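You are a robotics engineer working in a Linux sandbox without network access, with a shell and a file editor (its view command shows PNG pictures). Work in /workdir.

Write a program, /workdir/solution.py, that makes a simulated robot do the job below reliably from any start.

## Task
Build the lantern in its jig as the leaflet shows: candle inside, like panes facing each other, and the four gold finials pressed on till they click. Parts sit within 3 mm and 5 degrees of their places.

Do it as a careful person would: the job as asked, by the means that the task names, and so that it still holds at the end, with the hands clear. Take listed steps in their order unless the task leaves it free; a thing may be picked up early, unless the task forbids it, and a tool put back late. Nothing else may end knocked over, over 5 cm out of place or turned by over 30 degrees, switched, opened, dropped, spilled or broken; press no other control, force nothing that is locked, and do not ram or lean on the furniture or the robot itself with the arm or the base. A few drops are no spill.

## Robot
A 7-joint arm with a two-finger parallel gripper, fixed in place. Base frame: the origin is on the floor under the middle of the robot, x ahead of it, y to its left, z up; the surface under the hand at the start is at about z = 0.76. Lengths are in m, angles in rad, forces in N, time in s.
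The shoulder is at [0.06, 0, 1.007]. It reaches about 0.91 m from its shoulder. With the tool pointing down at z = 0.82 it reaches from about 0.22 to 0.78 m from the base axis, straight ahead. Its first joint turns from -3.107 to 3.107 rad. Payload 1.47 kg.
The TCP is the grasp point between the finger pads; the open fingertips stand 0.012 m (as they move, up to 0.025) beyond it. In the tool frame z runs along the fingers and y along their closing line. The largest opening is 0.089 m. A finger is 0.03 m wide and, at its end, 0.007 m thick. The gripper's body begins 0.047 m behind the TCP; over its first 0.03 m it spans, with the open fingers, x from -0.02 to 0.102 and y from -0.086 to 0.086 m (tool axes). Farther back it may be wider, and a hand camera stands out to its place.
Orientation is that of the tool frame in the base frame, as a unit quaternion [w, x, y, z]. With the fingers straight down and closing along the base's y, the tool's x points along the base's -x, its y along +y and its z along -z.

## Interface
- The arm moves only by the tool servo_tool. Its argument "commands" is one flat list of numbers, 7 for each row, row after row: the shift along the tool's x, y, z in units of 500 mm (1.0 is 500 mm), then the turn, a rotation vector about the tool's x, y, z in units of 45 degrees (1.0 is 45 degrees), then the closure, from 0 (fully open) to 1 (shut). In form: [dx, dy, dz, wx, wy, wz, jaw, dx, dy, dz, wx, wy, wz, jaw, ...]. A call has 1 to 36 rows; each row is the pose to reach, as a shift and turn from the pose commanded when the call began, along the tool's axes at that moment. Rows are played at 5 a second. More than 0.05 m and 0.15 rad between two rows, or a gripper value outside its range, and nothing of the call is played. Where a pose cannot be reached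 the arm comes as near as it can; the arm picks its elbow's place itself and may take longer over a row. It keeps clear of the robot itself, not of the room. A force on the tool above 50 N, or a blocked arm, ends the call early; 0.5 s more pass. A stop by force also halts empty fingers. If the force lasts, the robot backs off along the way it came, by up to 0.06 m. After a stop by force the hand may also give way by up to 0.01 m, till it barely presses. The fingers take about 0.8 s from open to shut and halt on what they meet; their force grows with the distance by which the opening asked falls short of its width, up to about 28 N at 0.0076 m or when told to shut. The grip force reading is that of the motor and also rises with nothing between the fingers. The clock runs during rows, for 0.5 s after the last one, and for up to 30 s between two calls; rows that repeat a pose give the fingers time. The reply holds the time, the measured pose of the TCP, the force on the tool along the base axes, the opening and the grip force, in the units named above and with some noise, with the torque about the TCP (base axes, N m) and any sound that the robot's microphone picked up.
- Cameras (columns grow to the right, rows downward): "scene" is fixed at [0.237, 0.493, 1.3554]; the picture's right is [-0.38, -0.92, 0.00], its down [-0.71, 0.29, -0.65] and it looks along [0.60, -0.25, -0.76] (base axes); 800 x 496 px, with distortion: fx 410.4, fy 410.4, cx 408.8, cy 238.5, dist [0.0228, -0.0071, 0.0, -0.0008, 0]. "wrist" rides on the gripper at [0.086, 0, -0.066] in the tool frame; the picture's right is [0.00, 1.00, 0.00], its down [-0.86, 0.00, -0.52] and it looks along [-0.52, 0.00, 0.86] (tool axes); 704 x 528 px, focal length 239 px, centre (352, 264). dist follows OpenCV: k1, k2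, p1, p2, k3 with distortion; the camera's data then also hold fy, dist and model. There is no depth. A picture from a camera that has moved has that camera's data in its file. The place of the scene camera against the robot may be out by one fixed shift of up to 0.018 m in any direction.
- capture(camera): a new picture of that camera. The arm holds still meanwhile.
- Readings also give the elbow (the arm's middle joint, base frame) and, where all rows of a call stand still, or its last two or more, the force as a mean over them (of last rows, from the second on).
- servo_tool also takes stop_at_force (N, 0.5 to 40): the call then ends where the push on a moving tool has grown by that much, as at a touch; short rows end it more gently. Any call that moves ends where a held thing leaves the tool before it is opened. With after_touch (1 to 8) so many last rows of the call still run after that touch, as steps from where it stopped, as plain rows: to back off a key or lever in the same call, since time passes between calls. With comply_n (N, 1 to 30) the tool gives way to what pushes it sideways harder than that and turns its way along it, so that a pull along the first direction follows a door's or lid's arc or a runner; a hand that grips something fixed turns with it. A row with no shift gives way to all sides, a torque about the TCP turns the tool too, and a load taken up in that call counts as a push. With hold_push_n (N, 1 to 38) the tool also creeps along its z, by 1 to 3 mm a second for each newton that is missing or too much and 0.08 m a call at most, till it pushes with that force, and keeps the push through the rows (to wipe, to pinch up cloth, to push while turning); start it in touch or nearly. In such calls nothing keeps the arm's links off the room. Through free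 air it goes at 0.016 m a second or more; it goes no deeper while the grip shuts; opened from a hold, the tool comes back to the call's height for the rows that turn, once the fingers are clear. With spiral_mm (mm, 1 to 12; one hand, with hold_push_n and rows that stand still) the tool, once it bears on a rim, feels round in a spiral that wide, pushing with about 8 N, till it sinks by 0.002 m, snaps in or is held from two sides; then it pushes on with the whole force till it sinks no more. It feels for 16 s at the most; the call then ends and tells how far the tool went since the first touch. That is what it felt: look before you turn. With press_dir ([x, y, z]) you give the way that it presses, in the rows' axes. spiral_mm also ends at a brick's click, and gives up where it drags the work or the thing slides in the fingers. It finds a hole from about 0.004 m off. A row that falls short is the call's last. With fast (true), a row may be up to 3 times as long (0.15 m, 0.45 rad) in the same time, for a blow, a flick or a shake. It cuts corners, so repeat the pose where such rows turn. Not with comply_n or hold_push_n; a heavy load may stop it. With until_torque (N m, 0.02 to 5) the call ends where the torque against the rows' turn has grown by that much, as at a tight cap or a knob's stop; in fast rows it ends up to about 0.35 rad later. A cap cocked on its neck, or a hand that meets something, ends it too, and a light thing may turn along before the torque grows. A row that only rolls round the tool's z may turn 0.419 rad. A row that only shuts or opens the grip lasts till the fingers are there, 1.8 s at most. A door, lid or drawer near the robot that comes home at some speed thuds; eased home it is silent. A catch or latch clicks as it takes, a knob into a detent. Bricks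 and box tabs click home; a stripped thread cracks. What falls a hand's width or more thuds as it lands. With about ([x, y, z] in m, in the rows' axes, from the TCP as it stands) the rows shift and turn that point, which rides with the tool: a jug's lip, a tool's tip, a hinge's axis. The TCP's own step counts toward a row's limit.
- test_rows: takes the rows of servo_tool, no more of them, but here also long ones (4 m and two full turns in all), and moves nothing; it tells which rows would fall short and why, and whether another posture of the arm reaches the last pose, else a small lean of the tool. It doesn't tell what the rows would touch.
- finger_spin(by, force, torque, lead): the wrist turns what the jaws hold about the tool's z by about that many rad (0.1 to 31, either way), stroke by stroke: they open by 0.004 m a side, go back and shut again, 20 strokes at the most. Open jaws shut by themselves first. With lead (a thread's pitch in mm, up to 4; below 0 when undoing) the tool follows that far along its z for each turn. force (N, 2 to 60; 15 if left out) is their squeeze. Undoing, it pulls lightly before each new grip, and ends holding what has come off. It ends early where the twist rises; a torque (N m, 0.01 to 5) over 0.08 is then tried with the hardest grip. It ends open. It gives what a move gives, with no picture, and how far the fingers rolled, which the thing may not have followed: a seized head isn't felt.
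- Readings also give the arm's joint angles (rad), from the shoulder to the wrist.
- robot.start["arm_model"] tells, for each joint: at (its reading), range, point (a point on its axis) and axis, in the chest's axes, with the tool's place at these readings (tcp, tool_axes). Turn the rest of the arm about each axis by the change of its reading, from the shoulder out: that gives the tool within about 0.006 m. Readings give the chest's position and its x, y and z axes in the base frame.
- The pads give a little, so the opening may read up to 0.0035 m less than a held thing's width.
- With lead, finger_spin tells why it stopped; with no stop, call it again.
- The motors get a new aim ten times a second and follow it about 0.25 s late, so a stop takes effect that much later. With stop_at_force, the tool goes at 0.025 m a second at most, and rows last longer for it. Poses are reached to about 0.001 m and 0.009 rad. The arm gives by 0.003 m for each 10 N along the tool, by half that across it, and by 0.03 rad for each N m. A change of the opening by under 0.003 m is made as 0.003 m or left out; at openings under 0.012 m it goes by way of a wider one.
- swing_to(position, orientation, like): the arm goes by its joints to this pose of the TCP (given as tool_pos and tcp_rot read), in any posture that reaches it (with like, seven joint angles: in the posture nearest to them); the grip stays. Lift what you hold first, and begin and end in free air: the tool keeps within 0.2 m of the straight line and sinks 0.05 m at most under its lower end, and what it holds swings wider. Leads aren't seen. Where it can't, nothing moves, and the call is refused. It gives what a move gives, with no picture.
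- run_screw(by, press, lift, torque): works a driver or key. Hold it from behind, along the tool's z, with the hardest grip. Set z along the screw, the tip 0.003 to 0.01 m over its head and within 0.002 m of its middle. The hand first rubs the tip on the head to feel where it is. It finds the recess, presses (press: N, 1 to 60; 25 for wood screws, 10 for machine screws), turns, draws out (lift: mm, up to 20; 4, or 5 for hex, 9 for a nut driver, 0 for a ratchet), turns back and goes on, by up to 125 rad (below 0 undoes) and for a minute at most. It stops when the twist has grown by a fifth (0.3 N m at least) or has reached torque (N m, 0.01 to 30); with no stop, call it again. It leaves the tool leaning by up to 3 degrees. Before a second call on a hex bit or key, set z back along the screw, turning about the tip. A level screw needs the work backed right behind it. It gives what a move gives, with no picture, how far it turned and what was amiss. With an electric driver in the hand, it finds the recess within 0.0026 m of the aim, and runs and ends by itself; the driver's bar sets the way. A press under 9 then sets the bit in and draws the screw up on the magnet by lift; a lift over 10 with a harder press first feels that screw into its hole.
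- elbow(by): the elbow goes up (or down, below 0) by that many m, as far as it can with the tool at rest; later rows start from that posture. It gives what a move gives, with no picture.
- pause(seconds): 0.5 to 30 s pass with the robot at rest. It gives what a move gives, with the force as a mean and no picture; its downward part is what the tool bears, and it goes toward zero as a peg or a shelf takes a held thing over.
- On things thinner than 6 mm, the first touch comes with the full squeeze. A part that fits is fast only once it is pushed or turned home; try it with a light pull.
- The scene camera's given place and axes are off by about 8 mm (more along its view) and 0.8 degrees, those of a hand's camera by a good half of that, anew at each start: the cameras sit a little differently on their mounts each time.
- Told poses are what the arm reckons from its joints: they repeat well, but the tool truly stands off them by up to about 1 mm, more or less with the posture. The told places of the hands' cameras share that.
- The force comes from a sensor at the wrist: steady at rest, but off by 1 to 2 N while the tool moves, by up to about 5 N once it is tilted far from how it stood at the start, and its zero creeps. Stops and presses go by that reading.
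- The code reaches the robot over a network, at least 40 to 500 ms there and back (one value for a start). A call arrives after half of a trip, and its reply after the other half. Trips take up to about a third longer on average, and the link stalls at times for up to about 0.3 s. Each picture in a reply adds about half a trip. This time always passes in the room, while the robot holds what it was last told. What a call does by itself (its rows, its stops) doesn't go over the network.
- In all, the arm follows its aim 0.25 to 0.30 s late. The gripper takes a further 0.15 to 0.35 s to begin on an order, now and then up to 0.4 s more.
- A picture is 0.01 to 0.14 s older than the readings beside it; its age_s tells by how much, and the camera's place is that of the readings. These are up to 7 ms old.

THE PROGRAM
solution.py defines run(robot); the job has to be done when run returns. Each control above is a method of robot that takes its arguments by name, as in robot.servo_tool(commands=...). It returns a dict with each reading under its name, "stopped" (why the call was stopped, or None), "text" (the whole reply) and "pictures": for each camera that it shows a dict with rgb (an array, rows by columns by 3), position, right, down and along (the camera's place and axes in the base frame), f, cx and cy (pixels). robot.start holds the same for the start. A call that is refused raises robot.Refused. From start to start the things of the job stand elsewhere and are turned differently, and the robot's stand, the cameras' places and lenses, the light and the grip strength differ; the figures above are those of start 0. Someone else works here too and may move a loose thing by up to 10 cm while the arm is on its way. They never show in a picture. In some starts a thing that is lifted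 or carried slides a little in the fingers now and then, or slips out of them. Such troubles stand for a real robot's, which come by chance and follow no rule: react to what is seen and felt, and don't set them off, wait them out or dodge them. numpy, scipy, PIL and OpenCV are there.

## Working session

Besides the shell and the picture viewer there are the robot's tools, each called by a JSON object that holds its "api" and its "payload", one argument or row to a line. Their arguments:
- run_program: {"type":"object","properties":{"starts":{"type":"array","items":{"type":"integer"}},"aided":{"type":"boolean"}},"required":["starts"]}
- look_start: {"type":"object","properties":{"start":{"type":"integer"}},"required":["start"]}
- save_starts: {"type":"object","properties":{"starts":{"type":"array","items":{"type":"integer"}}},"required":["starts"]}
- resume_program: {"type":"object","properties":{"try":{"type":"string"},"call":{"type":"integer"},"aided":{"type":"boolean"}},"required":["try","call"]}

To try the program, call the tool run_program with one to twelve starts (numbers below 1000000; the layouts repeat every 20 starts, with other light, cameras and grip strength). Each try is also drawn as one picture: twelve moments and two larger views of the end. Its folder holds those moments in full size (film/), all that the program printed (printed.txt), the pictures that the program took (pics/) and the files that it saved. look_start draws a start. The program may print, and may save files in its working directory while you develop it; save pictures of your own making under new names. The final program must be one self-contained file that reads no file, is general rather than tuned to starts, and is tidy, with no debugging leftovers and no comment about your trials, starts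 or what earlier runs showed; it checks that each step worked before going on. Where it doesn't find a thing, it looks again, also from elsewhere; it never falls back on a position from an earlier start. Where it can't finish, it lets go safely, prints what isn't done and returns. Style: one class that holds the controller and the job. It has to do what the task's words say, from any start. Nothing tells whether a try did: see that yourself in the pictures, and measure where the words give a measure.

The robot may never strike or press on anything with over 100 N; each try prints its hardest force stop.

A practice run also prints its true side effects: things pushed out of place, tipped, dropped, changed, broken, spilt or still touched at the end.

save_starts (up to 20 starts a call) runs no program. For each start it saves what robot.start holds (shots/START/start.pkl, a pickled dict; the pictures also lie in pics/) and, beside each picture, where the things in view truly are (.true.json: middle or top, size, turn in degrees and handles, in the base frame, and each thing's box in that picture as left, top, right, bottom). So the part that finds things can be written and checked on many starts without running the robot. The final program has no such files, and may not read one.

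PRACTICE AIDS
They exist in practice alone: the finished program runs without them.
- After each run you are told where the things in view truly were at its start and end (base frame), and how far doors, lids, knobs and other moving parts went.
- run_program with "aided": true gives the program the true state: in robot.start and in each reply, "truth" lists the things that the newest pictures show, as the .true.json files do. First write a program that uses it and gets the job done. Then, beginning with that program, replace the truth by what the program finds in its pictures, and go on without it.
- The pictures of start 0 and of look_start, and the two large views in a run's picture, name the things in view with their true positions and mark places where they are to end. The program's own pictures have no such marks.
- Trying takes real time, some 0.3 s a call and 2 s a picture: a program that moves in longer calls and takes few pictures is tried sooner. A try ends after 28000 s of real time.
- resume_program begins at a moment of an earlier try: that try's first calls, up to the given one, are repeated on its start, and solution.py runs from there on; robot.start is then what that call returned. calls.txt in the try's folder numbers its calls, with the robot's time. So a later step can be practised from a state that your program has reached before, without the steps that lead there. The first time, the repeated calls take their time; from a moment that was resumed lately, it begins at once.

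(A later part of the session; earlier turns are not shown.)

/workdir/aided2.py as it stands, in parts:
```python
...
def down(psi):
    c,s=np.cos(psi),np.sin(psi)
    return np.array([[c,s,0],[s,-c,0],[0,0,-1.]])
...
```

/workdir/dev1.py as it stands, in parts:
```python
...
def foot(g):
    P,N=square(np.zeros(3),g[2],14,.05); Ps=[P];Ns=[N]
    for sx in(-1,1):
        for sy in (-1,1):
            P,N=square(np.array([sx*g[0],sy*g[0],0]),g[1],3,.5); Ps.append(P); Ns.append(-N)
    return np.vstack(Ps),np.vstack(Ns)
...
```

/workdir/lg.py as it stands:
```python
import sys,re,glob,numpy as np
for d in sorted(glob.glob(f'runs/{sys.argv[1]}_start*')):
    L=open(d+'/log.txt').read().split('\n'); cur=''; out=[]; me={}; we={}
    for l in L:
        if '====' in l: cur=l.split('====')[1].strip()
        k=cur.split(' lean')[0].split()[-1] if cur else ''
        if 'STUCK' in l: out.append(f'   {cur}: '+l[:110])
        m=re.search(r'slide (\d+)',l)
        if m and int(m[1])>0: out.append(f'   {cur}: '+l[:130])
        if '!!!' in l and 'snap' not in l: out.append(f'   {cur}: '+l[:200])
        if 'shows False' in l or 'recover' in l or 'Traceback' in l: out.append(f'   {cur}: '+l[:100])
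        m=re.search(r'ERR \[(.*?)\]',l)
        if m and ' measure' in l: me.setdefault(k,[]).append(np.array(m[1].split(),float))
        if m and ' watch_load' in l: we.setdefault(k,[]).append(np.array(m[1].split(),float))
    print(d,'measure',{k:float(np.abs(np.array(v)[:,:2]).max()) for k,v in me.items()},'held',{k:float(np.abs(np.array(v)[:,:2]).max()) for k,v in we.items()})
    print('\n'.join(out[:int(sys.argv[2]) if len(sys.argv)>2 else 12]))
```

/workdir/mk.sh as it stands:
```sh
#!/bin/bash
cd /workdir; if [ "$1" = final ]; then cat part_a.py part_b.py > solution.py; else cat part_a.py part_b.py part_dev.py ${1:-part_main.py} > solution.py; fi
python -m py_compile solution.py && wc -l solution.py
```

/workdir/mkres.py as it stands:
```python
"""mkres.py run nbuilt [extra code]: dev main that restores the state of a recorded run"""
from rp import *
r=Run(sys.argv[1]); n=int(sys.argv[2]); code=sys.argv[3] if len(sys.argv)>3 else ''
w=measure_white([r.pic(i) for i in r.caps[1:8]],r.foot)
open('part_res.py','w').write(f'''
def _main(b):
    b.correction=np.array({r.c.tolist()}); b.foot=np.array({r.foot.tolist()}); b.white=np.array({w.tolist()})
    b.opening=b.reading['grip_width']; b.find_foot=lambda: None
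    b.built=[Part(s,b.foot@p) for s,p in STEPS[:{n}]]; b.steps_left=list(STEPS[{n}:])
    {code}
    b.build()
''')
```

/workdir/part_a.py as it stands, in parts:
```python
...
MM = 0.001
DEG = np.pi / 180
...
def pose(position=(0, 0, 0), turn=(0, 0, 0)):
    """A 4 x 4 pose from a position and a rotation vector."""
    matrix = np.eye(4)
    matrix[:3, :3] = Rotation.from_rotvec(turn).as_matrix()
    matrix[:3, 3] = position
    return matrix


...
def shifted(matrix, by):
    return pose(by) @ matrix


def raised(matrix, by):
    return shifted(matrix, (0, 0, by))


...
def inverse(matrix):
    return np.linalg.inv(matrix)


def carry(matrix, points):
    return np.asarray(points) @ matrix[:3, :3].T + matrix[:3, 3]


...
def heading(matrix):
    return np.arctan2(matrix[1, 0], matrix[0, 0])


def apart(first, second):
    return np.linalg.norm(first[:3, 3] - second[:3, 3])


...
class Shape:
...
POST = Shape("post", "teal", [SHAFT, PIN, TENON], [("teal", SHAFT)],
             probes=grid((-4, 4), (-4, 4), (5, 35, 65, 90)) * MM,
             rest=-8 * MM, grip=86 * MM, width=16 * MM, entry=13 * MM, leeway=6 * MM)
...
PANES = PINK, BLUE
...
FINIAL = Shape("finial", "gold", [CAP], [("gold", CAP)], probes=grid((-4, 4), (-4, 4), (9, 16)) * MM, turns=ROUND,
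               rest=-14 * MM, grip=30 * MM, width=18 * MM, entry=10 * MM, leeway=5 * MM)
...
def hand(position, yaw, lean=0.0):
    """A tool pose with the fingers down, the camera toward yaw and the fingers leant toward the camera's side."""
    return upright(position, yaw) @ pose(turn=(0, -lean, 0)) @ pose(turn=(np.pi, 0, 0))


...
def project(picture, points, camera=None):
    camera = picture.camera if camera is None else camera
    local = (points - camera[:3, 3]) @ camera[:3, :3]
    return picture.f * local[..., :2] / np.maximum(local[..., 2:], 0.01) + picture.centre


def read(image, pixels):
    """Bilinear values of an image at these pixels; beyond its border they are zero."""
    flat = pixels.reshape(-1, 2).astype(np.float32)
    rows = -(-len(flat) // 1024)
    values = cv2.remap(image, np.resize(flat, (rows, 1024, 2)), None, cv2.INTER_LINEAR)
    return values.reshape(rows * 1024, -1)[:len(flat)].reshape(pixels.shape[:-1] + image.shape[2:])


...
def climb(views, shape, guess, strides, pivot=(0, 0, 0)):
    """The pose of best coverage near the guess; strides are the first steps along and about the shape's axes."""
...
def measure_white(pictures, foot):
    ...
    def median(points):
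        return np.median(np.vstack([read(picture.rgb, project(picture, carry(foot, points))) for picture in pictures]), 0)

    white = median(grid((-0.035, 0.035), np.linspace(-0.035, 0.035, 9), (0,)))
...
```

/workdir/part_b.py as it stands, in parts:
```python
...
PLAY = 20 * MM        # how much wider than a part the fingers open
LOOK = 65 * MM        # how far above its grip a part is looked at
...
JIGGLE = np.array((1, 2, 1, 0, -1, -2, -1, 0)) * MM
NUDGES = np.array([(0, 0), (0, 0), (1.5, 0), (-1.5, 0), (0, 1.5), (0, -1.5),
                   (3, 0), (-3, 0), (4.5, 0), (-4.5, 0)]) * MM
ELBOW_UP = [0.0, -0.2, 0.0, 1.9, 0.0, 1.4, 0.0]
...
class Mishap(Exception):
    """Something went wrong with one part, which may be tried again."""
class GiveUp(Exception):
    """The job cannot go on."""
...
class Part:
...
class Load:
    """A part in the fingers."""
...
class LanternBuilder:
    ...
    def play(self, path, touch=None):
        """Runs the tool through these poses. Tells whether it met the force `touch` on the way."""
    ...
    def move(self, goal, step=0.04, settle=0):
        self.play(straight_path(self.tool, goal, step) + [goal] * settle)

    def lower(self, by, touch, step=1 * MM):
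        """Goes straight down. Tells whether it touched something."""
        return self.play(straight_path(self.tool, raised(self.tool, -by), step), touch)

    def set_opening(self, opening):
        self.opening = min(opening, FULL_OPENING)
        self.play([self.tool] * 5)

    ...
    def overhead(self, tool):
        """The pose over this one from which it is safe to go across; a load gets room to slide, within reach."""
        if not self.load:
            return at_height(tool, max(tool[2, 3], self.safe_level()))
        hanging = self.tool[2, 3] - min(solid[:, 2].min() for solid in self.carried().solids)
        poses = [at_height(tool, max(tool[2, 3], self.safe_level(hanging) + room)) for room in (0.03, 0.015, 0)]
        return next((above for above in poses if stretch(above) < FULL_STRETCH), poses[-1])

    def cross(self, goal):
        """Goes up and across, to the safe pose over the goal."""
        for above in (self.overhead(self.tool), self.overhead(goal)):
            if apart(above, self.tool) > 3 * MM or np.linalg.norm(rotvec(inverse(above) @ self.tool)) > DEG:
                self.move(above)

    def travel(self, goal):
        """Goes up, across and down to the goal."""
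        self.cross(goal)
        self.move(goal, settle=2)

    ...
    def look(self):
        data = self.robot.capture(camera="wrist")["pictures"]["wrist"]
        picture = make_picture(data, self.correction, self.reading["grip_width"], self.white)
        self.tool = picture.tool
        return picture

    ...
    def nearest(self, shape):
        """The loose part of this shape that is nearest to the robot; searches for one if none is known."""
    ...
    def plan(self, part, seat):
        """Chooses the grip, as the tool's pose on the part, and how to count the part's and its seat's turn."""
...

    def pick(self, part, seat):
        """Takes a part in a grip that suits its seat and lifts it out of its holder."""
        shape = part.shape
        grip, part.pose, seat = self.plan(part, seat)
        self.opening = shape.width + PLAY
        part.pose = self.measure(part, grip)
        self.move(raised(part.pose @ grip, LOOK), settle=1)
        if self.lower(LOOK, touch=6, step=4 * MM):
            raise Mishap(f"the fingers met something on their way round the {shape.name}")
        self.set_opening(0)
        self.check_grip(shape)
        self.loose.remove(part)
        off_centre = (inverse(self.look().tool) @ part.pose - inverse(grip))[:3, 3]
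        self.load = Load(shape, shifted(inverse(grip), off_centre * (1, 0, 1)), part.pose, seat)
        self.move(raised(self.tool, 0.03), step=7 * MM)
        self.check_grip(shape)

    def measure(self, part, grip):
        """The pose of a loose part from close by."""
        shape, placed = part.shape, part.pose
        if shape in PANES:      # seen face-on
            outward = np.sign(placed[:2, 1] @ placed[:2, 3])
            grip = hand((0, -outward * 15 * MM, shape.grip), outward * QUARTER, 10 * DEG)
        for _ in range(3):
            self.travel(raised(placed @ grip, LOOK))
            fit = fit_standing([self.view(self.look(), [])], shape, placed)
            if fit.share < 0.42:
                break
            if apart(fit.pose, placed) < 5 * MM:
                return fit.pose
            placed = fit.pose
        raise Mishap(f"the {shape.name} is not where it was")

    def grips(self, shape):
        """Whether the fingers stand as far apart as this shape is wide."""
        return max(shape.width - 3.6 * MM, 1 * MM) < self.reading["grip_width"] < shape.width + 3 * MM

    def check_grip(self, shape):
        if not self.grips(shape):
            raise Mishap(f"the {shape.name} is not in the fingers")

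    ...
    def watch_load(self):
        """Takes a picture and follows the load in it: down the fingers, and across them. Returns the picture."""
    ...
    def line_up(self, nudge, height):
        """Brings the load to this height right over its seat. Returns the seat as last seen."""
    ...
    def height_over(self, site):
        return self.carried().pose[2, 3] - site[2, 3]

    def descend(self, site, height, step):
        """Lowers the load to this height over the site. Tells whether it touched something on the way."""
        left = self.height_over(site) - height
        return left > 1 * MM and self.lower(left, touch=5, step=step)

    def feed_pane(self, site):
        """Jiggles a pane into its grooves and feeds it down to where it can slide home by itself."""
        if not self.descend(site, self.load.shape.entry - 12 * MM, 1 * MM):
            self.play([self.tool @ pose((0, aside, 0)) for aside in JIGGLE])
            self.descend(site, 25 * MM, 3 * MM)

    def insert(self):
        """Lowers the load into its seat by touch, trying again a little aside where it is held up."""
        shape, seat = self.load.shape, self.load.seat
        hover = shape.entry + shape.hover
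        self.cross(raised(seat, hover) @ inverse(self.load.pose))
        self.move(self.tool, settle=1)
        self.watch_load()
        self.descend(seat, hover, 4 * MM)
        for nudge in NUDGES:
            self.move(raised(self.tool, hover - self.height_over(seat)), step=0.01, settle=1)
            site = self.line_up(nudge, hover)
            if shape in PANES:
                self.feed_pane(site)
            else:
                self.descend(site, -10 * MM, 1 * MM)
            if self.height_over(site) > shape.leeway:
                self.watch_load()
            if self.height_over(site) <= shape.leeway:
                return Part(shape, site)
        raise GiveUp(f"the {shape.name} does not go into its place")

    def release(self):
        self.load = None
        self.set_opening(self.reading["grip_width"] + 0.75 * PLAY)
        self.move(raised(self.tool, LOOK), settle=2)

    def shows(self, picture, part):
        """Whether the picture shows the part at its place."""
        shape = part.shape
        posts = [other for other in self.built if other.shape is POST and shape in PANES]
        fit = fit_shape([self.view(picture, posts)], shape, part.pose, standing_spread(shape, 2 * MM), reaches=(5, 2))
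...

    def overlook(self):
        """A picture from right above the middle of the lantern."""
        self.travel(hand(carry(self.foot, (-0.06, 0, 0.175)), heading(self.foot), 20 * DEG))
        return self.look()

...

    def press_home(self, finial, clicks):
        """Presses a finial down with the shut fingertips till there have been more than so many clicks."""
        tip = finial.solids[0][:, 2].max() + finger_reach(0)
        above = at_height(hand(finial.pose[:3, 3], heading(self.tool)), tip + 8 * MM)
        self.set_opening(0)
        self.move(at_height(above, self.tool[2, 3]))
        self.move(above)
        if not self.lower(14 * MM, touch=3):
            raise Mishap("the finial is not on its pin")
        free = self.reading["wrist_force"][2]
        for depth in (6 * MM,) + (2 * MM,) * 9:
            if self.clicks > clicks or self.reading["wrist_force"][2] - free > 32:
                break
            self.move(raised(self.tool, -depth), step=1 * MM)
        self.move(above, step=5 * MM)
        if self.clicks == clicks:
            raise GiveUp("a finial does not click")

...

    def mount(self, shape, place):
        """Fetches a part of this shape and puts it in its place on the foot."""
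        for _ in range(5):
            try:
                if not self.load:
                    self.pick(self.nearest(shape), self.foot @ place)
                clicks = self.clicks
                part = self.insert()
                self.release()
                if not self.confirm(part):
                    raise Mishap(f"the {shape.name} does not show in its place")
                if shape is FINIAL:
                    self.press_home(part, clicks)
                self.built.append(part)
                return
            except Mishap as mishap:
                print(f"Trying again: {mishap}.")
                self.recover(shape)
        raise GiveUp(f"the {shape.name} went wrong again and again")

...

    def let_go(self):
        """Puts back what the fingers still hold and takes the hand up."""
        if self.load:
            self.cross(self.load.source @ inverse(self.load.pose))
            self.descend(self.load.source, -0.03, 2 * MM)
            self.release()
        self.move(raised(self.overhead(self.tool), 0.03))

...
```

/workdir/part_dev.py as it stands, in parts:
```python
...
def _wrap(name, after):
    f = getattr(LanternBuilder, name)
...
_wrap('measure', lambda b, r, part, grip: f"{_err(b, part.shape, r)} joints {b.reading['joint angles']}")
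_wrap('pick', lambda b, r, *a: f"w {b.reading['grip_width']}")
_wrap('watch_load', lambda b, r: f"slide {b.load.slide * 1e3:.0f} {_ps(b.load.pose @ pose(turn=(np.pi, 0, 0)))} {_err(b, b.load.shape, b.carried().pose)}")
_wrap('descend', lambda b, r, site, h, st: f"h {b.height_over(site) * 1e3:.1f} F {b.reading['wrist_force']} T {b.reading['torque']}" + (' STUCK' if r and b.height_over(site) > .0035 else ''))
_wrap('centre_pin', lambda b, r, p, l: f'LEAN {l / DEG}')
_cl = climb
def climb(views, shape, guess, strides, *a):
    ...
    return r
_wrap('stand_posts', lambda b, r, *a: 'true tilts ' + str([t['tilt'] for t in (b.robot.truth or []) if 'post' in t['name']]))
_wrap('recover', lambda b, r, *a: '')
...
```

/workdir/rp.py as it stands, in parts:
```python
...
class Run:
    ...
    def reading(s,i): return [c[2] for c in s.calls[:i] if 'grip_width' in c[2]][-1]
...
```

View /workdir/v/a.png

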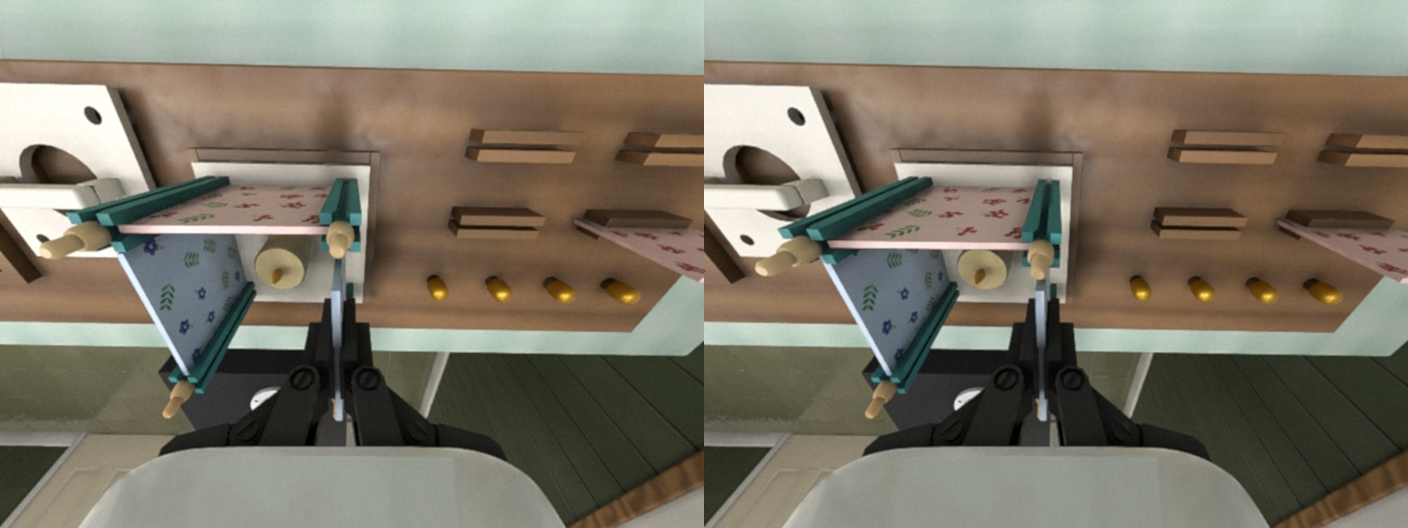

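```bash
cd /workdir && cp part_a.py part_a_v3.py && cp part_b.py part_b_v3.py && grep -h STUCK runs/01[123]_*/log.txt | cut -c1-100 | head -30; python - <<'E'
import re
s=open('part_b.py').read()
def rep(a,b):
    global s
    assert s.count(a)==1,(s.count(a),a)
    s=s.replace(a,b)
rep('''NUDGES = np.array([(0, 0), (0, 0), (1.5, 0), (-1.5, 0), (0, 1.5), (0, -1.5),
                   (3, 0), (-3, 0), (4.5, 0), (-4.5, 0)]) * MM''',
'''NUDGES = np.array([(0, 0), (0, 1.2), (0, -1.2), (0, 0), (1.5, 0), (-1.5, 0), (0, 2.4), (0, -2.4),
                   (3, 0), (-3, 0), (4.5, 0), (-4.5, 0)]) * MM''')
a=s.index('    def pick(self, part, seat):'); b=s.index('    def measure(self, part, grip):')
s=s[:a]+'''    def pick(self, part, seat):
        """Takes a waiting part in a grip that suits its seat."""
        grip, part.pose, seat = self.plan(part, seat)
        self.opening = part.shape.width + PLAY
        part.pose = self.measure(part, grip)
        self.take(part, grip, part.pose, seat)

    def take(self, part, grip, source, seat):
        """Closes the fingers round a part, from close above, and lifts it out of its holder."""
        shape = part.shape
        self.move(raised(part.pose @ grip, LOOK), settle=1)
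        if self.lower(LOOK, touch=6, step=4 * MM):
            raise Mishap(f"the fingers met something on their way round the {shape.name}")
        self.set_opening(0)
        self.check_grip(shape)
        self.loose = [other for other in self.loose if other is not part]
        off_centre = (inverse(self.look().tool) @ part.pose - inverse(grip))[:3, 3]
        self.load = Load(shape, shifted(inverse(grip), off_centre * (1, 0, 1)), source, seat)
        self.move(raised(self.tool, 0.03), step=7 * MM)
        self.check_grip(shape)

'''+s[b:]
a=s.index('    def feed_pane(self, site):'); b=s.index('    def release(self):')
s=s[:a]+'''    def feed_pane(self, site):
        """Jiggles a pane into its grooves and feeds it down."""
        if not self.descend(site, self.load.shape.entry - 12 * MM, 1 * MM):
            self.play([self.tool @ pose((0, aside, 0)) for aside in JIGGLE])
            self.descend(site, -10 * MM, 3 * MM)

    def insert(self, nudges):
        """Lowers the load into its seat by touch; where it is held up, tries again with the next of the nudges."""
        shape, seat = self.load.shape, self.load.seat
        hover = shape.entry + shape.hover
        self.cross(raised(seat, hover) @ inverse(self.load.pose))
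        self.move(self.tool, settle=1)
        self.watch_load()
        self.descend(seat, hover, 4 * MM)
        for nudge in nudges:
            self.move(raised(self.tool, hover - self.height_over(seat)), step=0.01, settle=1)
            site = self.line_up(nudge, hover)
            if shape in PANES:
                self.feed_pane(site)
            else:
                self.descend(site, -10 * MM, 1 * MM)
            if self.height_over(site) > shape.leeway:
                self.watch_load()
            if self.height_over(site) <= shape.leeway:
                return Part(shape, site)
        raise GiveUp(f"the {shape.name} does not go into its place")

'''+s[b:]
a=s.index('    def overlook(self):'); b=s.index('    def press_home(self')
s=s[:a]+'''    def wedges(self, pane):
        """Looks from above whether the pane has missed a groove, so that a post beside it leans."""
        self.travel(hand(carry(self.foot, (-0.06, 0, 0.175)), heading(self.foot), 20 * DEG))
        view = self.view(self.look(), [part for part in self.built if part.shape in PANES] + [pane])
        posts = [part.pose for part in self.built if part.shape is POST and apart(part.pose, pane.pose) < 0.06]
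        leans = [climb([view], POST, post, (0, 0, 0, 2 * DEG, 2 * DEG, 0))[:2, 2] for post in posts]
        return np.linalg.norm(leans, axis=1).max() > 2.4 * DEG

    def confirm(self, part):
        """Looks for the part at its place, if need be from two more sides."""
        if self.shows(self.look(), part):
            return True
        for sideways in (0.07, -0.07):
            self.travel(hand(part.pose[:3, 3] + (-0.03, sideways, part.shape.grip + LOOK), 0))
            if self.shows(self.look(), part):
                return True
        return False

'''+s[b:]
a=s.index('    def mount(self'); b=s.index('    def let_go(self')
s=s[:a]+'''    def put_in(self, nudges):
        """Inserts the load and lets go. A pane that turns out to be wedged is drawn out and inserted again."""
        while True:
            load, part = self.load, self.insert(nudges)
            self.release()
            if part.shape not in PANES or not self.wedges(part):
                return part
            self.take(part, inverse(load.gripped), load.source, load.seat)
            self.move(raised(self.tool, part.shape.entry), step=0.01)

    def mount(self, shape, place):
        """Fetches a part of this shape and puts it in its place on the foot."""
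        part, clicks, astray = Part(shape, self.foot @ place), self.clicks, False
        for _ in range(5):
            try:
                if self.load or not (astray and self.confirm(part)):
                    if not self.load:
                        self.pick(self.nearest(shape), part.pose)
                    part.pose, astray = self.load.seat, True
                    part = self.put_in(iter(NUDGES))
                    if not self.confirm(part):
                        raise Mishap(f"the {shape.name} does not show in its place")
                if shape is FINIAL:
                    self.press_home(part, clicks)
                self.built.append(part)
                return
            except Mishap as mishap:
                print(f"Trying again: {mishap}.")
                self.recover(shape)
        raise GiveUp(f"the {shape.name} went wrong again and again")

    def recover(self, shape):
        """Takes the hand up after a mishap. Without a load, the parts have to be looked for anew."""
        if not (self.load and self.grips(shape)):
            self.load = None
            self.loose = [part for part in self.loose if part.shape is not shape]
            if self.opening == 0:
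                self.set_opening(max(self.reading["grip_width"], shape.width) + 0.75 * PLAY)
        self.move(self.overhead(self.tool))

'''+s[b:]
open('part_b.py','w').write(s)
s=open('part_a.py').read()
rep('''        return np.median(np.vstack([read(picture.rgb, project(picture, carry(foot, points))) for picture in pictures]), 0)
''','''        colours = [read(picture.rgb, project(picture, carry(foot, points))) for picture in pictures]
        return np.median(np.vstack(colours), 0)
''')
open('part_a.py','w').write(s)
s=open('part_dev.py').read()
rep("_wrap('centre_pin', lambda b, r, p, l: f'LEAN {l / DEG}')\n","")
rep("_wrap('stand_posts', lambda b, r, *a: 'true tilts '","_wrap('wedges', lambda b, r, *a: f'{r} true tilts '")
rep("_wrap('pick',","_wrap('take',")
open('part_dev.py','w').write(s)
E
python mkres.py 013_start42 7 "b.opening=0; b.tool=b.look().tool; P=b.foot@STEPS[7][1]; S=raised(P,.135); S[:2,3]=b.tool[:2,3]; b.load=Load(BLUE,inverse(hand((0,0,.09),0)),P,P); b.release(); pane=Part(BLUE,P); _log('W',b.wedges(pane)); b.take(pane,hand((0,0,.09),0),P,P); b.move(raised(b.tool,.1),step=.01)" && ./mk.sh part_res.py; sed -n 214,226p runs/013_start42/calls.txt | cut -c1-150
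```

```text
[168 t294 p165] descend h 10.2 F [-0.9, -0.9, -0.4] T [-0.01, -0.11, 0.04] STUCK
[175 t299 p170] descend h 3.6 F [0.2, 0.4, 0.8] T [-0.11, 0.09, -0.01] STUCK
[143 t242 p139] descend h 3.7 F [0.6, -0.3, 0.0] T [0.03, 0.1, 0.0] STUCK
[274 t458 p271] descend h 100.0 F [-0.5, -0.2, 0.2] T [0.02, -0.1, -0.01] STUCK
[280 t466 p277] descend h 100.0 F [-0.1, 0.2, 1.2] T [0.03, -0.08, -0.01] STUCK
[288 t474 p285] descend h 99.6 F [0.2, -0.4, 0.3] T [0.05, -0.01, 0.0] STUCK
[296 t482 p293] descend h 99.9 F [0.3, 0.0, 0.5] T [0.01, 0.01, 0.0] STUCK
[178 t310 p175] descend h 100.2 F [0.6, 0.1, 1.0] T [0.0, 0.08, -0.02] STUCK
[147 t268 p145] descend h 9.2 F [-0.2, -0.5, -0.1] T [-0.04, 0.01, 0.0] STUCK
[167 t356 p162] descend h 7.9 F [-0.4, -0.7, 0.9] T [0.12, -0.01, 0.02] STUCK
[188 t419 p183] descend h 5.1 F [0.2, 0.4, 0.8] T [-0.06, 0.08, -0.01] STUCK
[265 t514 p263] descend h 6.3 F [0.1, -0.3, -0.3] T [0.02, 0.06, 0.01] STUCK
[147 t258 p145] descend h 10.3 F [0.2, 0.0, -0.4] T [0.0, 0.03, 0.0] STUCK
[202 t373 p198] descend h 16.0 F [0.2, -0.2, 1.0] T [0.03, 0.13, 0.01] STUCK
[249 t476 p244] descend h 3.6 F [0.5, -0.4, 0.4] T [0.09, 0.12, 0.0] STUCK
[121 t237 p119] descend h 10.1 F [-0.8, -0.1, -0.1] T [0.04, 0.01, 0.0] STUCK
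[244 t527 p240] descend h 24.6 F [2.1, 0.9, -0.5] T [-0.22, -0.33, 0.28] STUCK
[264 t561 p262] descend h 18.9 F [-1.2, 0.9, 0.7] T [-0.13, -0.19, 0.0] STUCK
[271 t570 p269] descend h 18.4 F [-1.2, 0.9, 0.6] T [-0.18, -0.14, 0.01] STUCK
[278 t580 p276] descend h 18.4 F [-1.2, 0.7, 0.8] T [-0.06, -0.18, 0.0] STUCK
[287 t591 p285] descend h 18.3 F [-1.2, 0.5, 1.2] T [-0.03, -0.2, 0.0] STUCK
[294 t600 p292] descend h 18.2 F [-0.9, 0.6, 1.1] T [-0.04, -0.15, 0.01] STUCK
[303 t611 p301] descend h 18.2 F [-1.1, 0.3, 0.7] T [-0.03, -0.15, 0.0] STUCK
[312 t622 p310] descend h 18.4 F [-0.8, 0.7, 1.0] T [-0.11, -0.11, 0.01] STUCK
[319 t631 p317] descend h 18.5 F [-1.4, 0.6, 1.1] T [-0.08, -0.21, -0.01] STUCK
[326 t640 p324] descend h 18.5 F [-1.3, 0.7, 0.6] T [-0.09, -0.18, 0.0] STUCK
[335 t652 p333] descend h 18.1 F [-1.5, 0.5, 0.7] T [-0.04, -0.21, 0.0] STUCK
1100 solution.py
214 447.8 s servo_tool
215 448.1 s capture
216 449.5 s servo_tool
217 457.5 s servo_tool
218 460.5 s servo_tool
219 466.5 s servo_tool
220 470.4 s servo_tool
221 472.6 s servo_tool
222 474.2 s servo_tool
223 474.5 s capture
224 476.3 s servo_tool
225 479.3 s servo_tool
226 481.7 s servo_tool
```

{"api": "resume_program", "payload": {
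  "try": "013_start42",
  "call": 220,
  "aided": true
}}

```text
start 42: the program ran to its end; ended at 891 s after 223 calls; force stops 0; side effects: none; picture: runs/016_start42/film.png
truly, at the start (base frame, m): battery candle middle [0.395, 0.095, 0.832], turned -90.0 degrees; grooved post middle [0.435, 0.285, 0.866], turned -90.0 degrees; grooved post middle [0.435, 0.215, 0.866], turned -90.0 degrees; grooved post middle [0.51, 0.285, 0.866], turned -90.0 degrees; grooved post middle [0.51, 0.215, 0.866], turned -90.0 degrees; pink lantern pane middle [0.55, -0.255, 0.848], turned -90.0 degrees; blue lantern pane middle [0.55, -0.375, 0.848], turned -90.0 degrees; blue lantern pane middle [0.49, -0.255, 0.848], turned -90.0 degrees; pink lantern pane middle [0.49, -0.375, 0.848], turned -90.0 degrees; lantern top frame middle [0.515, 0.095, 0.83], turned -90.0 degrees; gilt finial middle [0.42, -0.22, 0.818], turned -90.0 degrees; gilt finial middle [0.42, -0.282, 0.818], turned -90.0 degrees; gilt finial middle [0.42, -0.344, 0.818], turned -90.0 degrees; gilt finial middle [0.42, -0.406, 0.818], turned -90.0 degrees; lantern foot middle [0.47, -0.08, 0.811], turned -90.0 degrees; lantern work board middle [0.47, -0.08, 0.792], turned -90.0 degrees
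truly, at the end (base frame, m): battery candle middle [0.47, -0.08, 0.848], turned -90.0 degrees; grooved post middle [0.519, -0.128, 0.874], turned -91.0 degrees; grooved post middle [0.519, -0.031, 0.875], turned -180.0 degrees; grooved post middle [0.422, -0.128, 0.875], turned -90.0 degrees; grooved post middle [0.422, -0.032, 0.874], turned -1.0 degrees; blue lantern pane middle [0.47, -0.127, 0.87], turned -180.0 degrees; blue lantern pane middle [0.471, -0.031, 0.87], turned 0.0 degrees; pink lantern pane middle [0.422, -0.08, 0.87], turned 90.0 degrees; lantern top frame middle [0.47, -0.079, 0.944], turned -90.0 degrees; gilt finial middle [0.519, -0.031, 0.941], turned -90.0 degrees; gilt finial middle [0.519, -0.128, 0.941], turned -90.0 degrees; gilt finial middle [0.422, -0.032, 0.941], turned -90.0 degrees; gilt finial middle [0.422, -0.128, 0.941], turned -91.0 degrees; lantern foot middle [0.47, -0.08, 0.811], turned -90.0 degrees; lantern work board middle [0.47, -0.08, 0.792], turned -90.0 degrees; sponge middle [0.75, -0.055, 0.776]
truly, parts that move: drying box door turns from 0 (shut) to 110 (open) degrees: 0 at the start, 0 to 0 on the way, 0 at the end
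The lantern is built.
calls 223 t 891.2 real 541
```

```bash
cd /workdir && head -50 runs/016_start42/log.txt | cut -c1-170
```

```text
      lean [-2.5  3.5]
      lean [-5.  0.]
[7 t479 p7] wedges True true tilts [5, 4, 5, 0]
W True
[12 t490 p11] take w 0.0028
      fit blue pane d [0. 0. 0.] [ 0.   0.  -0.1] n 8 s 1.00
[16 t495 p16] watch_load slide 0 [-1.  -0.  90.3] [ 0.  -0.   0.1] ERR [ 0.5  1.  -1.7] true yaw 180.0 tilt 1
[17 t498 p16] descend h 135.0 F [-0.7, 0.4, -0.1] T [-0.06, -0.09, 0.0]
      fit blue pane d [-0.  -0.1  0. ] [-0.1  0.  -0. ] n 8 s 1.00
[19 t499 p19] watch_load slide 0 [-1.   0.1 90.3] [-0.1 -0.   0.1] ERR [ 0.5  0.9 -1.6] true yaw 180.0 tilt 1
      fit foot d [0.3 0.4 0. ] [0.  0.  0.1] n 41 s 1.00
      fit blue pane d [ 0.  -0.1  0. ] [-0.1  0.   0. ] n 8 s 1.00
[21 t501 p21] watch_load slide 0 [-1.   0.2 90.3] [-0.1 -0.   0.1] ERR [ 0.5  0.1 -1.7] true yaw -180.0 tilt 1
      fit foot d [0.3 0.4 0. ] [0.  0.  0.1] n 42 s 1.00
[24 t513 p21] descend h 88.0 F [-1.0, 0.9, 0.1] T [-0.14, -0.14, 0.01]
[26 t523 p21] descend h -0.7 F [-0.9, 1.0, 1.2] T [-0.17, -0.17, 0.0]
      lean [0. 1.]
      lean [1.  0.5]
[32 t532 p32] wedges False true tilts [0, 0, 0, 0]
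      fit blue pane d [ 0.  -0.3  0. ] [0.  0.  0.1] n 10 s 1.00
[33 t532 p33] shows True ERR [ 0.6 -0.2 -0.5] true yaw -180.0 tilt 0
[51 t556 p51] survey 
     pink pane [  20.6 -295.   -22. ] [ 0.  0. 90.] ERR [ 0.7  0.3 -0.5] true yaw -90.0 tilt 0
     top frame [ 45.2 175.1 -14. ] [ 0.  0. 90.] ERR [ 0.4  0.4 -0.5] true yaw -90.0 tilt 0
     finial [ -49.9 -140.4  -14. ] [ 0.  0. -0.] ERR [ 0.3 -0.1 -0. ] true yaw -90.0 tilt 0
     finial [ -49.8 -263.5  -14. ] [ 0.  0. -0.] ERR [ 0.3  0.8 -0. ] true yaw -90.0 tilt 0
     finial [ -49.8 -325.6  -14. ] [ 0.  0. -0.] ERR [ 0.3  0.7 -0. ] true yaw -90.0 tilt 0
     finial [ -49.9 -202.5  -14. ] [ 0.  0. -0.] ERR [ 0.2 -0.1 -0. ] true yaw -90.0 tilt 0
[51 t556 p51] plan ==== pink pane lean 0 pick -90 place 90
[54 t567 p54] measure ERR [ 0.1  0.1 -0.5] true yaw -90.0 tilt 0 joints [0.065, 0.358, -0.955, 1.82, 0.494, 1.04, -1.082]
[59 t580 p58] take w 0.0028
      fit pink pane d [0.  0.9 0. ] [ 0.7  0.  -0. ] n 7 s 0.88
[64 t590 p64] watch_load slide 0 [ 1.  -0.9 90.2] [ 0.7 -0.   0. ] ERR [ 0.   1.2 -0.4] true yaw 90.0 tilt 0
[65 t592 p64] descend h 135.0 F [-1.4, 0.8, 0.0] T [-0.13, -0.19, 0.0]
      fit pink pane d [-0.  -0.6  0. ] [-0.4 -0.  -0.1] n 7 s 0.88
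[67 t594 p67] watch_load slide 0 [ 1.  -0.3 90.2] [ 0.2 -0.   0.1] ERR [-0.3  0.3 -0.4] true yaw 90.0 tilt 0
      fit foot d [0.3 1.3 0. ] [ 0.   0.  -0.2] n 26 s 1.00
      fit pink pane d [-0.  -0.3  0. ] [-0.2  0.  -0. ] n 8 s 1.00
[69 t595 p69] watch_load slide 0 [ 1.   0.1 90.2] [-0.  -0.   0.1] ERR [-0.1  0.8 -0.4] true yaw 90.0 tilt 0
      fit foot d [0.4 0.9 0. ] [0. 0. 0.] n 25 s 1.00
[72 t608 p69] descend h 88.0 F [-1.0, 0.6, 0.1] T [-0.1, -0.15, 0.0]
[74 t618 p69] descend h -0.2 F [-0.4, 0.5, 0.5] T [-0.14, -0.12, -0.02]
      lean [ 0.5 -0.5]
      lean [0.5 0.5]
[80 t628 p80] wedges False true tilts [0, 0, 0, 0]
      fit pink pane d [-0.  1.  0.] [0.  0.  0.5] n 11 s 1.00
[81 t628 p81] shows True ERR [ 0.6  1.2 -0.5] true yaw 90.0 tilt 0
[81 t628 p81] plan ==== top frame lean 0 pick 90 place 90
[84 t634 p84] measure ERR [ 0.1  0.8 -0.5] true yaw -90.0 tilt 0 joints [1.215, 0.091, -1.028, 2.154, 0.093, 0.944, -1.433]
[89 t645 p88] take w 0.0137
```

View /workdir/runs/016_start42/film.png

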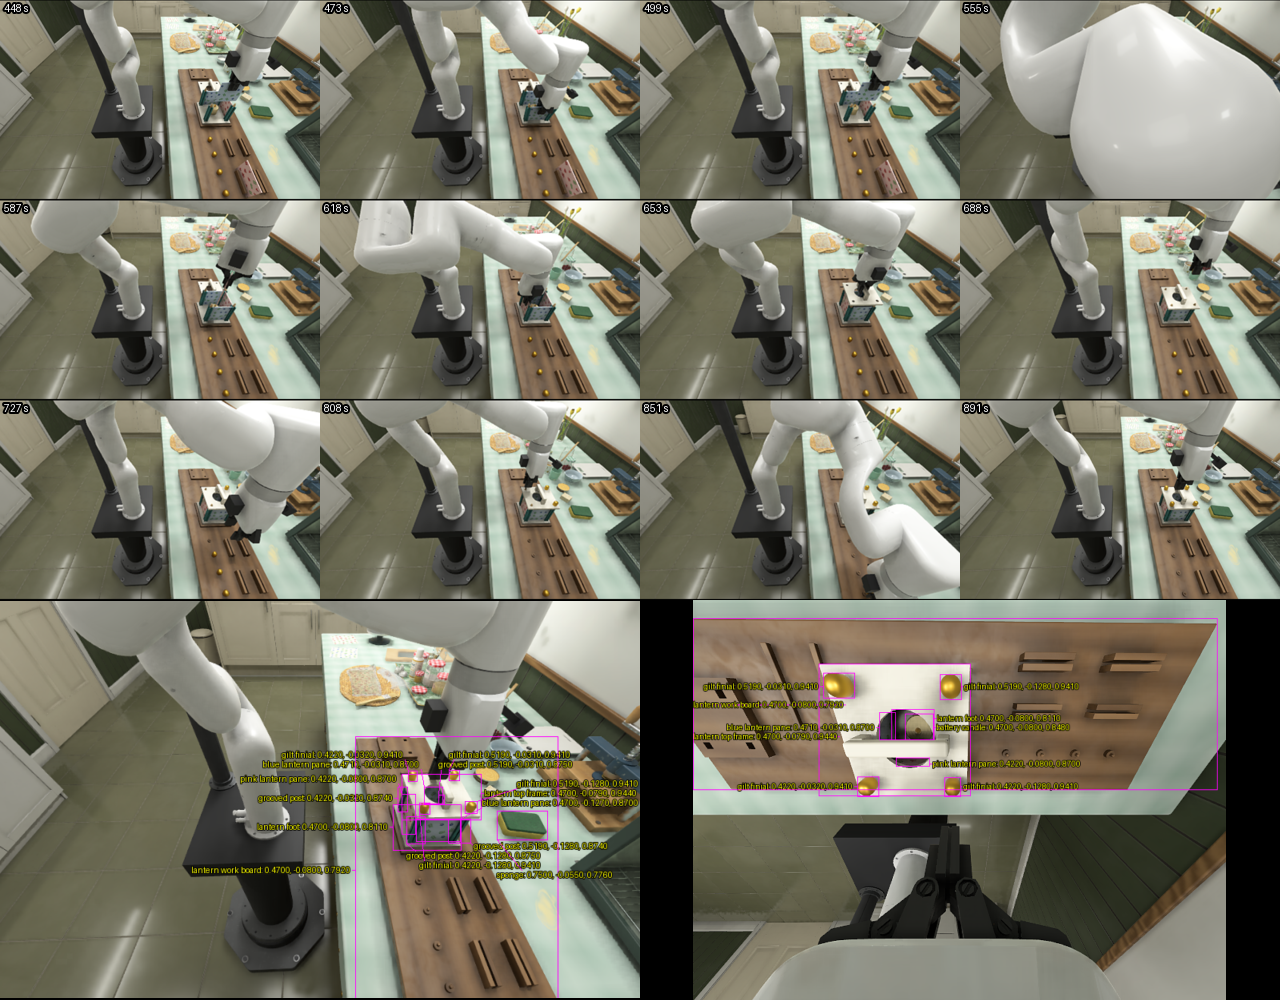

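```bash
cd /workdir && python - <<'E'
s=open('part_b.py').read()
a=s.index('    def put_in(self'); b=s.index('    def recover(self')
s=s[:a]+'''    def put_in(self):
        """Inserts the load and lets go. A pane that turns out to be wedged is drawn out and inserted again."""
        nudges = iter(NUDGES)
        while True:
            load, part = self.load, self.insert(nudges)
            self.release()
            if part.shape not in PANES or not self.wedges(part):
                break
            self.take(part, inverse(load.gripped), load.source, load.seat)
            self.move(raised(self.tool, part.shape.entry), step=0.01)
        if not self.confirm(part):
            raise Mishap(f"the {part.shape.name} does not show in its place")
        return part

    def mount(self, shape, place):
        """Fetches a part of this shape and puts it in its place on the foot."""
        part, clicks = Part(shape, self.foot @ place), self.clicks
        for attempt in range(5):
            try:
                if not self.load and not (attempt and self.confirm(part)):  # a lost part may have fallen into place
                    self.pick(self.nearest(shape), part.pose)
                if self.load:
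                    part = self.put_in()
                if shape is FINIAL:
                    self.press_home(part, clicks)
                self.built.append(part)
                return
            except Mishap as mishap:
                print(f"Trying again: {mishap}.")
                self.recover(shape)
        raise GiveUp(f"the {shape.name} went wrong again and again")

'''+s[b:]
open('part_b.py','w').write(s)
E
./mk.sh; for b in 011 012 013; do python lg.py $b 30 | grep -E "slide|STUCK" | grep -v "top frame.*STUCK" | cut -c1-90; done | awk '{print $1,$2,$(NF>14?13:NF),$0}' | cut -c1-140 | head -50; grep -h -B1 "shows" runs/01[23]*/log.txt | grep "fit top frame" | awk '{print $NF}' | tr '\n' ' '
```

```text
1095 solution.py
post lean 10.2    post lean 30 pick -0 place 0: [168 t294 p165] descend h 10.2 F [-0.9, -0.9, -0.4] T [-0
pink pane h    pink pane lean 0 pick 90 place 90: [175 t299 p170] descend h 3.6 F [0.2, 0.4, 0.8] T [-
pink pane slide    pink pane lean 0 pick -90 place 90: [244 t420 p244] watch_load slide 7 [-0.1 -0.1 96.6]
post lean 3.7    post lean 0 pick -91 place -0: [143 t242 p139] descend h 3.7 F [0.6, -0.3, 0.0] T [0.03
post lean 4    post lean 0 pick -91 place -0: [144 t242 p144] watch_load slide 4 [ 0.4 -0.  89.6] [-0.
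pink pane h    pink pane lean 0 pick -90 place 90: [274 t458 p271] descend h 100.0 F [-0.5, -0.2, 0.2]
pink pane h    pink pane lean 0 pick -90 place 90: [280 t466 p277] descend h 100.0 F [-0.1, 0.2, 1.2] 
pink pane h    pink pane lean 0 pick -90 place 90: [288 t474 p285] descend h 99.6 F [0.2, -0.4, 0.3] T
pink pane h    pink pane lean 0 pick -90 place 90: [296 t482 p293] descend h 99.9 F [0.3, 0.0, 0.5] T 
pink pane slide    pink pane lean 0 pick -91 place -90: [173 t310 p173] watch_load slide 44 [ -0.4  -0.4 1
pink pane slide    pink pane lean 0 pick -91 place -90: [176 t312 p176] watch_load slide 44 [ -0.4  -0.5 1
pink pane slide    pink pane lean 0 pick -91 place -90: [178 t313 p178] watch_load slide 44 [ -0.4  -0.5 1
finial lean 5    finial lean 0 pick 0 place 0: [297 t546 p297] watch_load slide 5 [-0.1  0.  34.8] [-0.2
finial lean 5    finial lean 0 pick 0 place 0: [300 t552 p300] watch_load slide 5 [-0.1  0.  34.8] [-0.2
finial lean 5    finial lean 0 pick 0 place 0: [302 t554 p302] watch_load slide 5 [-0.1 -0.  34.8] [-0.2
pink pane h    pink pane lean 0 pick -90 place 90: [178 t310 p175] descend h 100.2 F [0.6, 0.1, 1.0] T
post lean 1    post lean 0 pick -1 place 0: [91 t160 p91] watch_load slide 1 [-0.2 -0.  86.6] [-0.  0.
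post lean 1    post lean 0 pick -1 place 0: [95 t170 p95] watch_load slide 1 [-0.2 -0.  86.6] [-0.  0.
post lean 1    post lean 0 pick 1 place 0: [137 t246 p137] watch_load slide 1 [-0.9 -0.  86.5] [-0.  0
post lean 1    post lean 0 pick 1 place 0: [141 t256 p141] watch_load slide 1 [-0.9  0.  86.5] [0. 0. 
post lean 1    post lean 0 pick 1 place 0: [143 t257 p143] watch_load slide 1 [-0.9 -0.  86.5] [ 0.  0
top frame slide    top frame lean 0 pick 90 place -90: [268 t510 p268] watch_load slide 3 [-0.3  0.  41.7]
top frame slide    top frame lean 0 pick 90 place -90: [271 t513 p271] watch_load slide 3 [-0.3  0.1 41.7]
top frame slide    top frame lean 0 pick 90 place -90: [273 t514 p273] watch_load slide 3 [-0.3  0.1 41.7]
finial lean 1    finial lean 0 pick 0 place 0: [353 t645 p353] watch_load slide 1 [-0.2  0.  30.6] [0. 0
post lean 2    post lean 20 pick -1 place -0: [139 t250 p139] watch_load slide 2 [-26.3  -0.4  82.9] [
post lean 2    post lean 20 pick -1 place -0: [143 t261 p143] watch_load slide 2 [-26.3  -0.4  82.9] [
post lean 2    post lean 20 pick -1 place -0: [145 t262 p145] watch_load slide 2 [-26.3  -0.4  82.9] [
post lean 9.2    post lean 20 pick -1 place -0: [147 t268 p145] descend h 9.2 F [-0.2, -0.5, -0.1] T [-0
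post lean 2    post lean 20 pick -1 place -0: [148 t268 p148] watch_load slide 2 [-26.3  -0.4  82.9] [
post lean 2    post lean 20 pick -1 place -0: [150 t270 p150] watch_load slide 2 [-26.3  -0.4  82.9] [
candle lean 1    candle lean 0 pick -0 place -0: [49 t98 p49] watch_load slide 1 [-0.6  0.3 37.4] [-0.3 
candle lean 1    candle lean 0 pick -0 place -0: [51 t100 p51] watch_load slide 1 [-0.6  0.3 37.4] [-0.2
post lean 1    post lean 0 pick -89 place -0: [69 t135 p69] watch_load slide 1 [-0.4  0.3 86.7] [-0.1 
post lean 1    post lean 0 pick -89 place -0: [73 t146 p73] watch_load slide 1 [-0.4  0.2 86.7] [-0.1 
post lean 1    post lean 0 pick -89 place -0: [75 t148 p75] watch_load slide 1 [-0.4  0.2 86.7] [-0.1 
pink pane h    pink pane lean 0 pick 90 place 90: [167 t356 p162] descend h 7.9 F [-0.4, -0.7, 0.9] T 
finial lean 2    finial lean 0 pick -0 place -0: [286 t616 p286] watch_load slide 2 [ 0.8  0.5 32.9] [-0
finial lean 2    finial lean 0 pick -0 place -0: [289 t622 p289] watch_load slide 2 [ 0.8  1.  32.9] [-0
finial lean 1    finial lean 0 pick -0 place -0: [315 t672 p315] watch_load slide 1 [-0.2 -0.1 31. ] [0.
finial lean 1    finial lean 0 pick -0 place -0: [318 t678 p318] watch_load slide 1 [-0.2  0.  31. ] [-0
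finial lean 1    finial lean 0 pick -0 place -0: [320 t680 p320] watch_load slide 1 [-0.2  0.4 31. ] [-0
finial lean 4    finial lean 0 pick -0 place -0: [346 t731 p346] watch_load slide 4 [ 0.6  0.2 34.1] [-0
finial lean 4    finial lean 0 pick -0 place -0: [349 t737 p349] watch_load slide 4 [ 0.6  0.6 34.1] [-0
finial lean 4    finial lean 0 pick -0 place -0: [351 t739 p351] watch_load slide 4 [ 0.6  1.1 34.1] [-0
finial lean 3    finial lean 0 pick -0 place -0: [353 t741 p353] watch_load slide 3 [ 0.6  0.4 33.1] [-0
finial lean 1    finial lean 0 pick -0 place -0: [379 t791 p379] watch_load slide 1 [-0.2  0.2 31.4] [-0
post lean 2    post lean 0 pick -90 place -0: [67 t134 p67] watch_load slide 2 [-0.1  0.1 88.3] [-0.1 
post lean 2    post lean 0 pick -90 place -0: [71 t146 p71] watch_load slide 2 [-0.1  0.1 88.3] [-0.2 
blue pane h    blue pane lean 0 pick -90 place -0: [188 t419 p183] descend h 5.1 F [0.2, 0.4, 0.8] T [
0.94 0.82 0.89 0.87 0.92 0.96 0.88 0.89 0.86 0.88 0.98 0.92 0.93 0.93 0.91 0.94 0.87 0.78 0.90 0.89 
```

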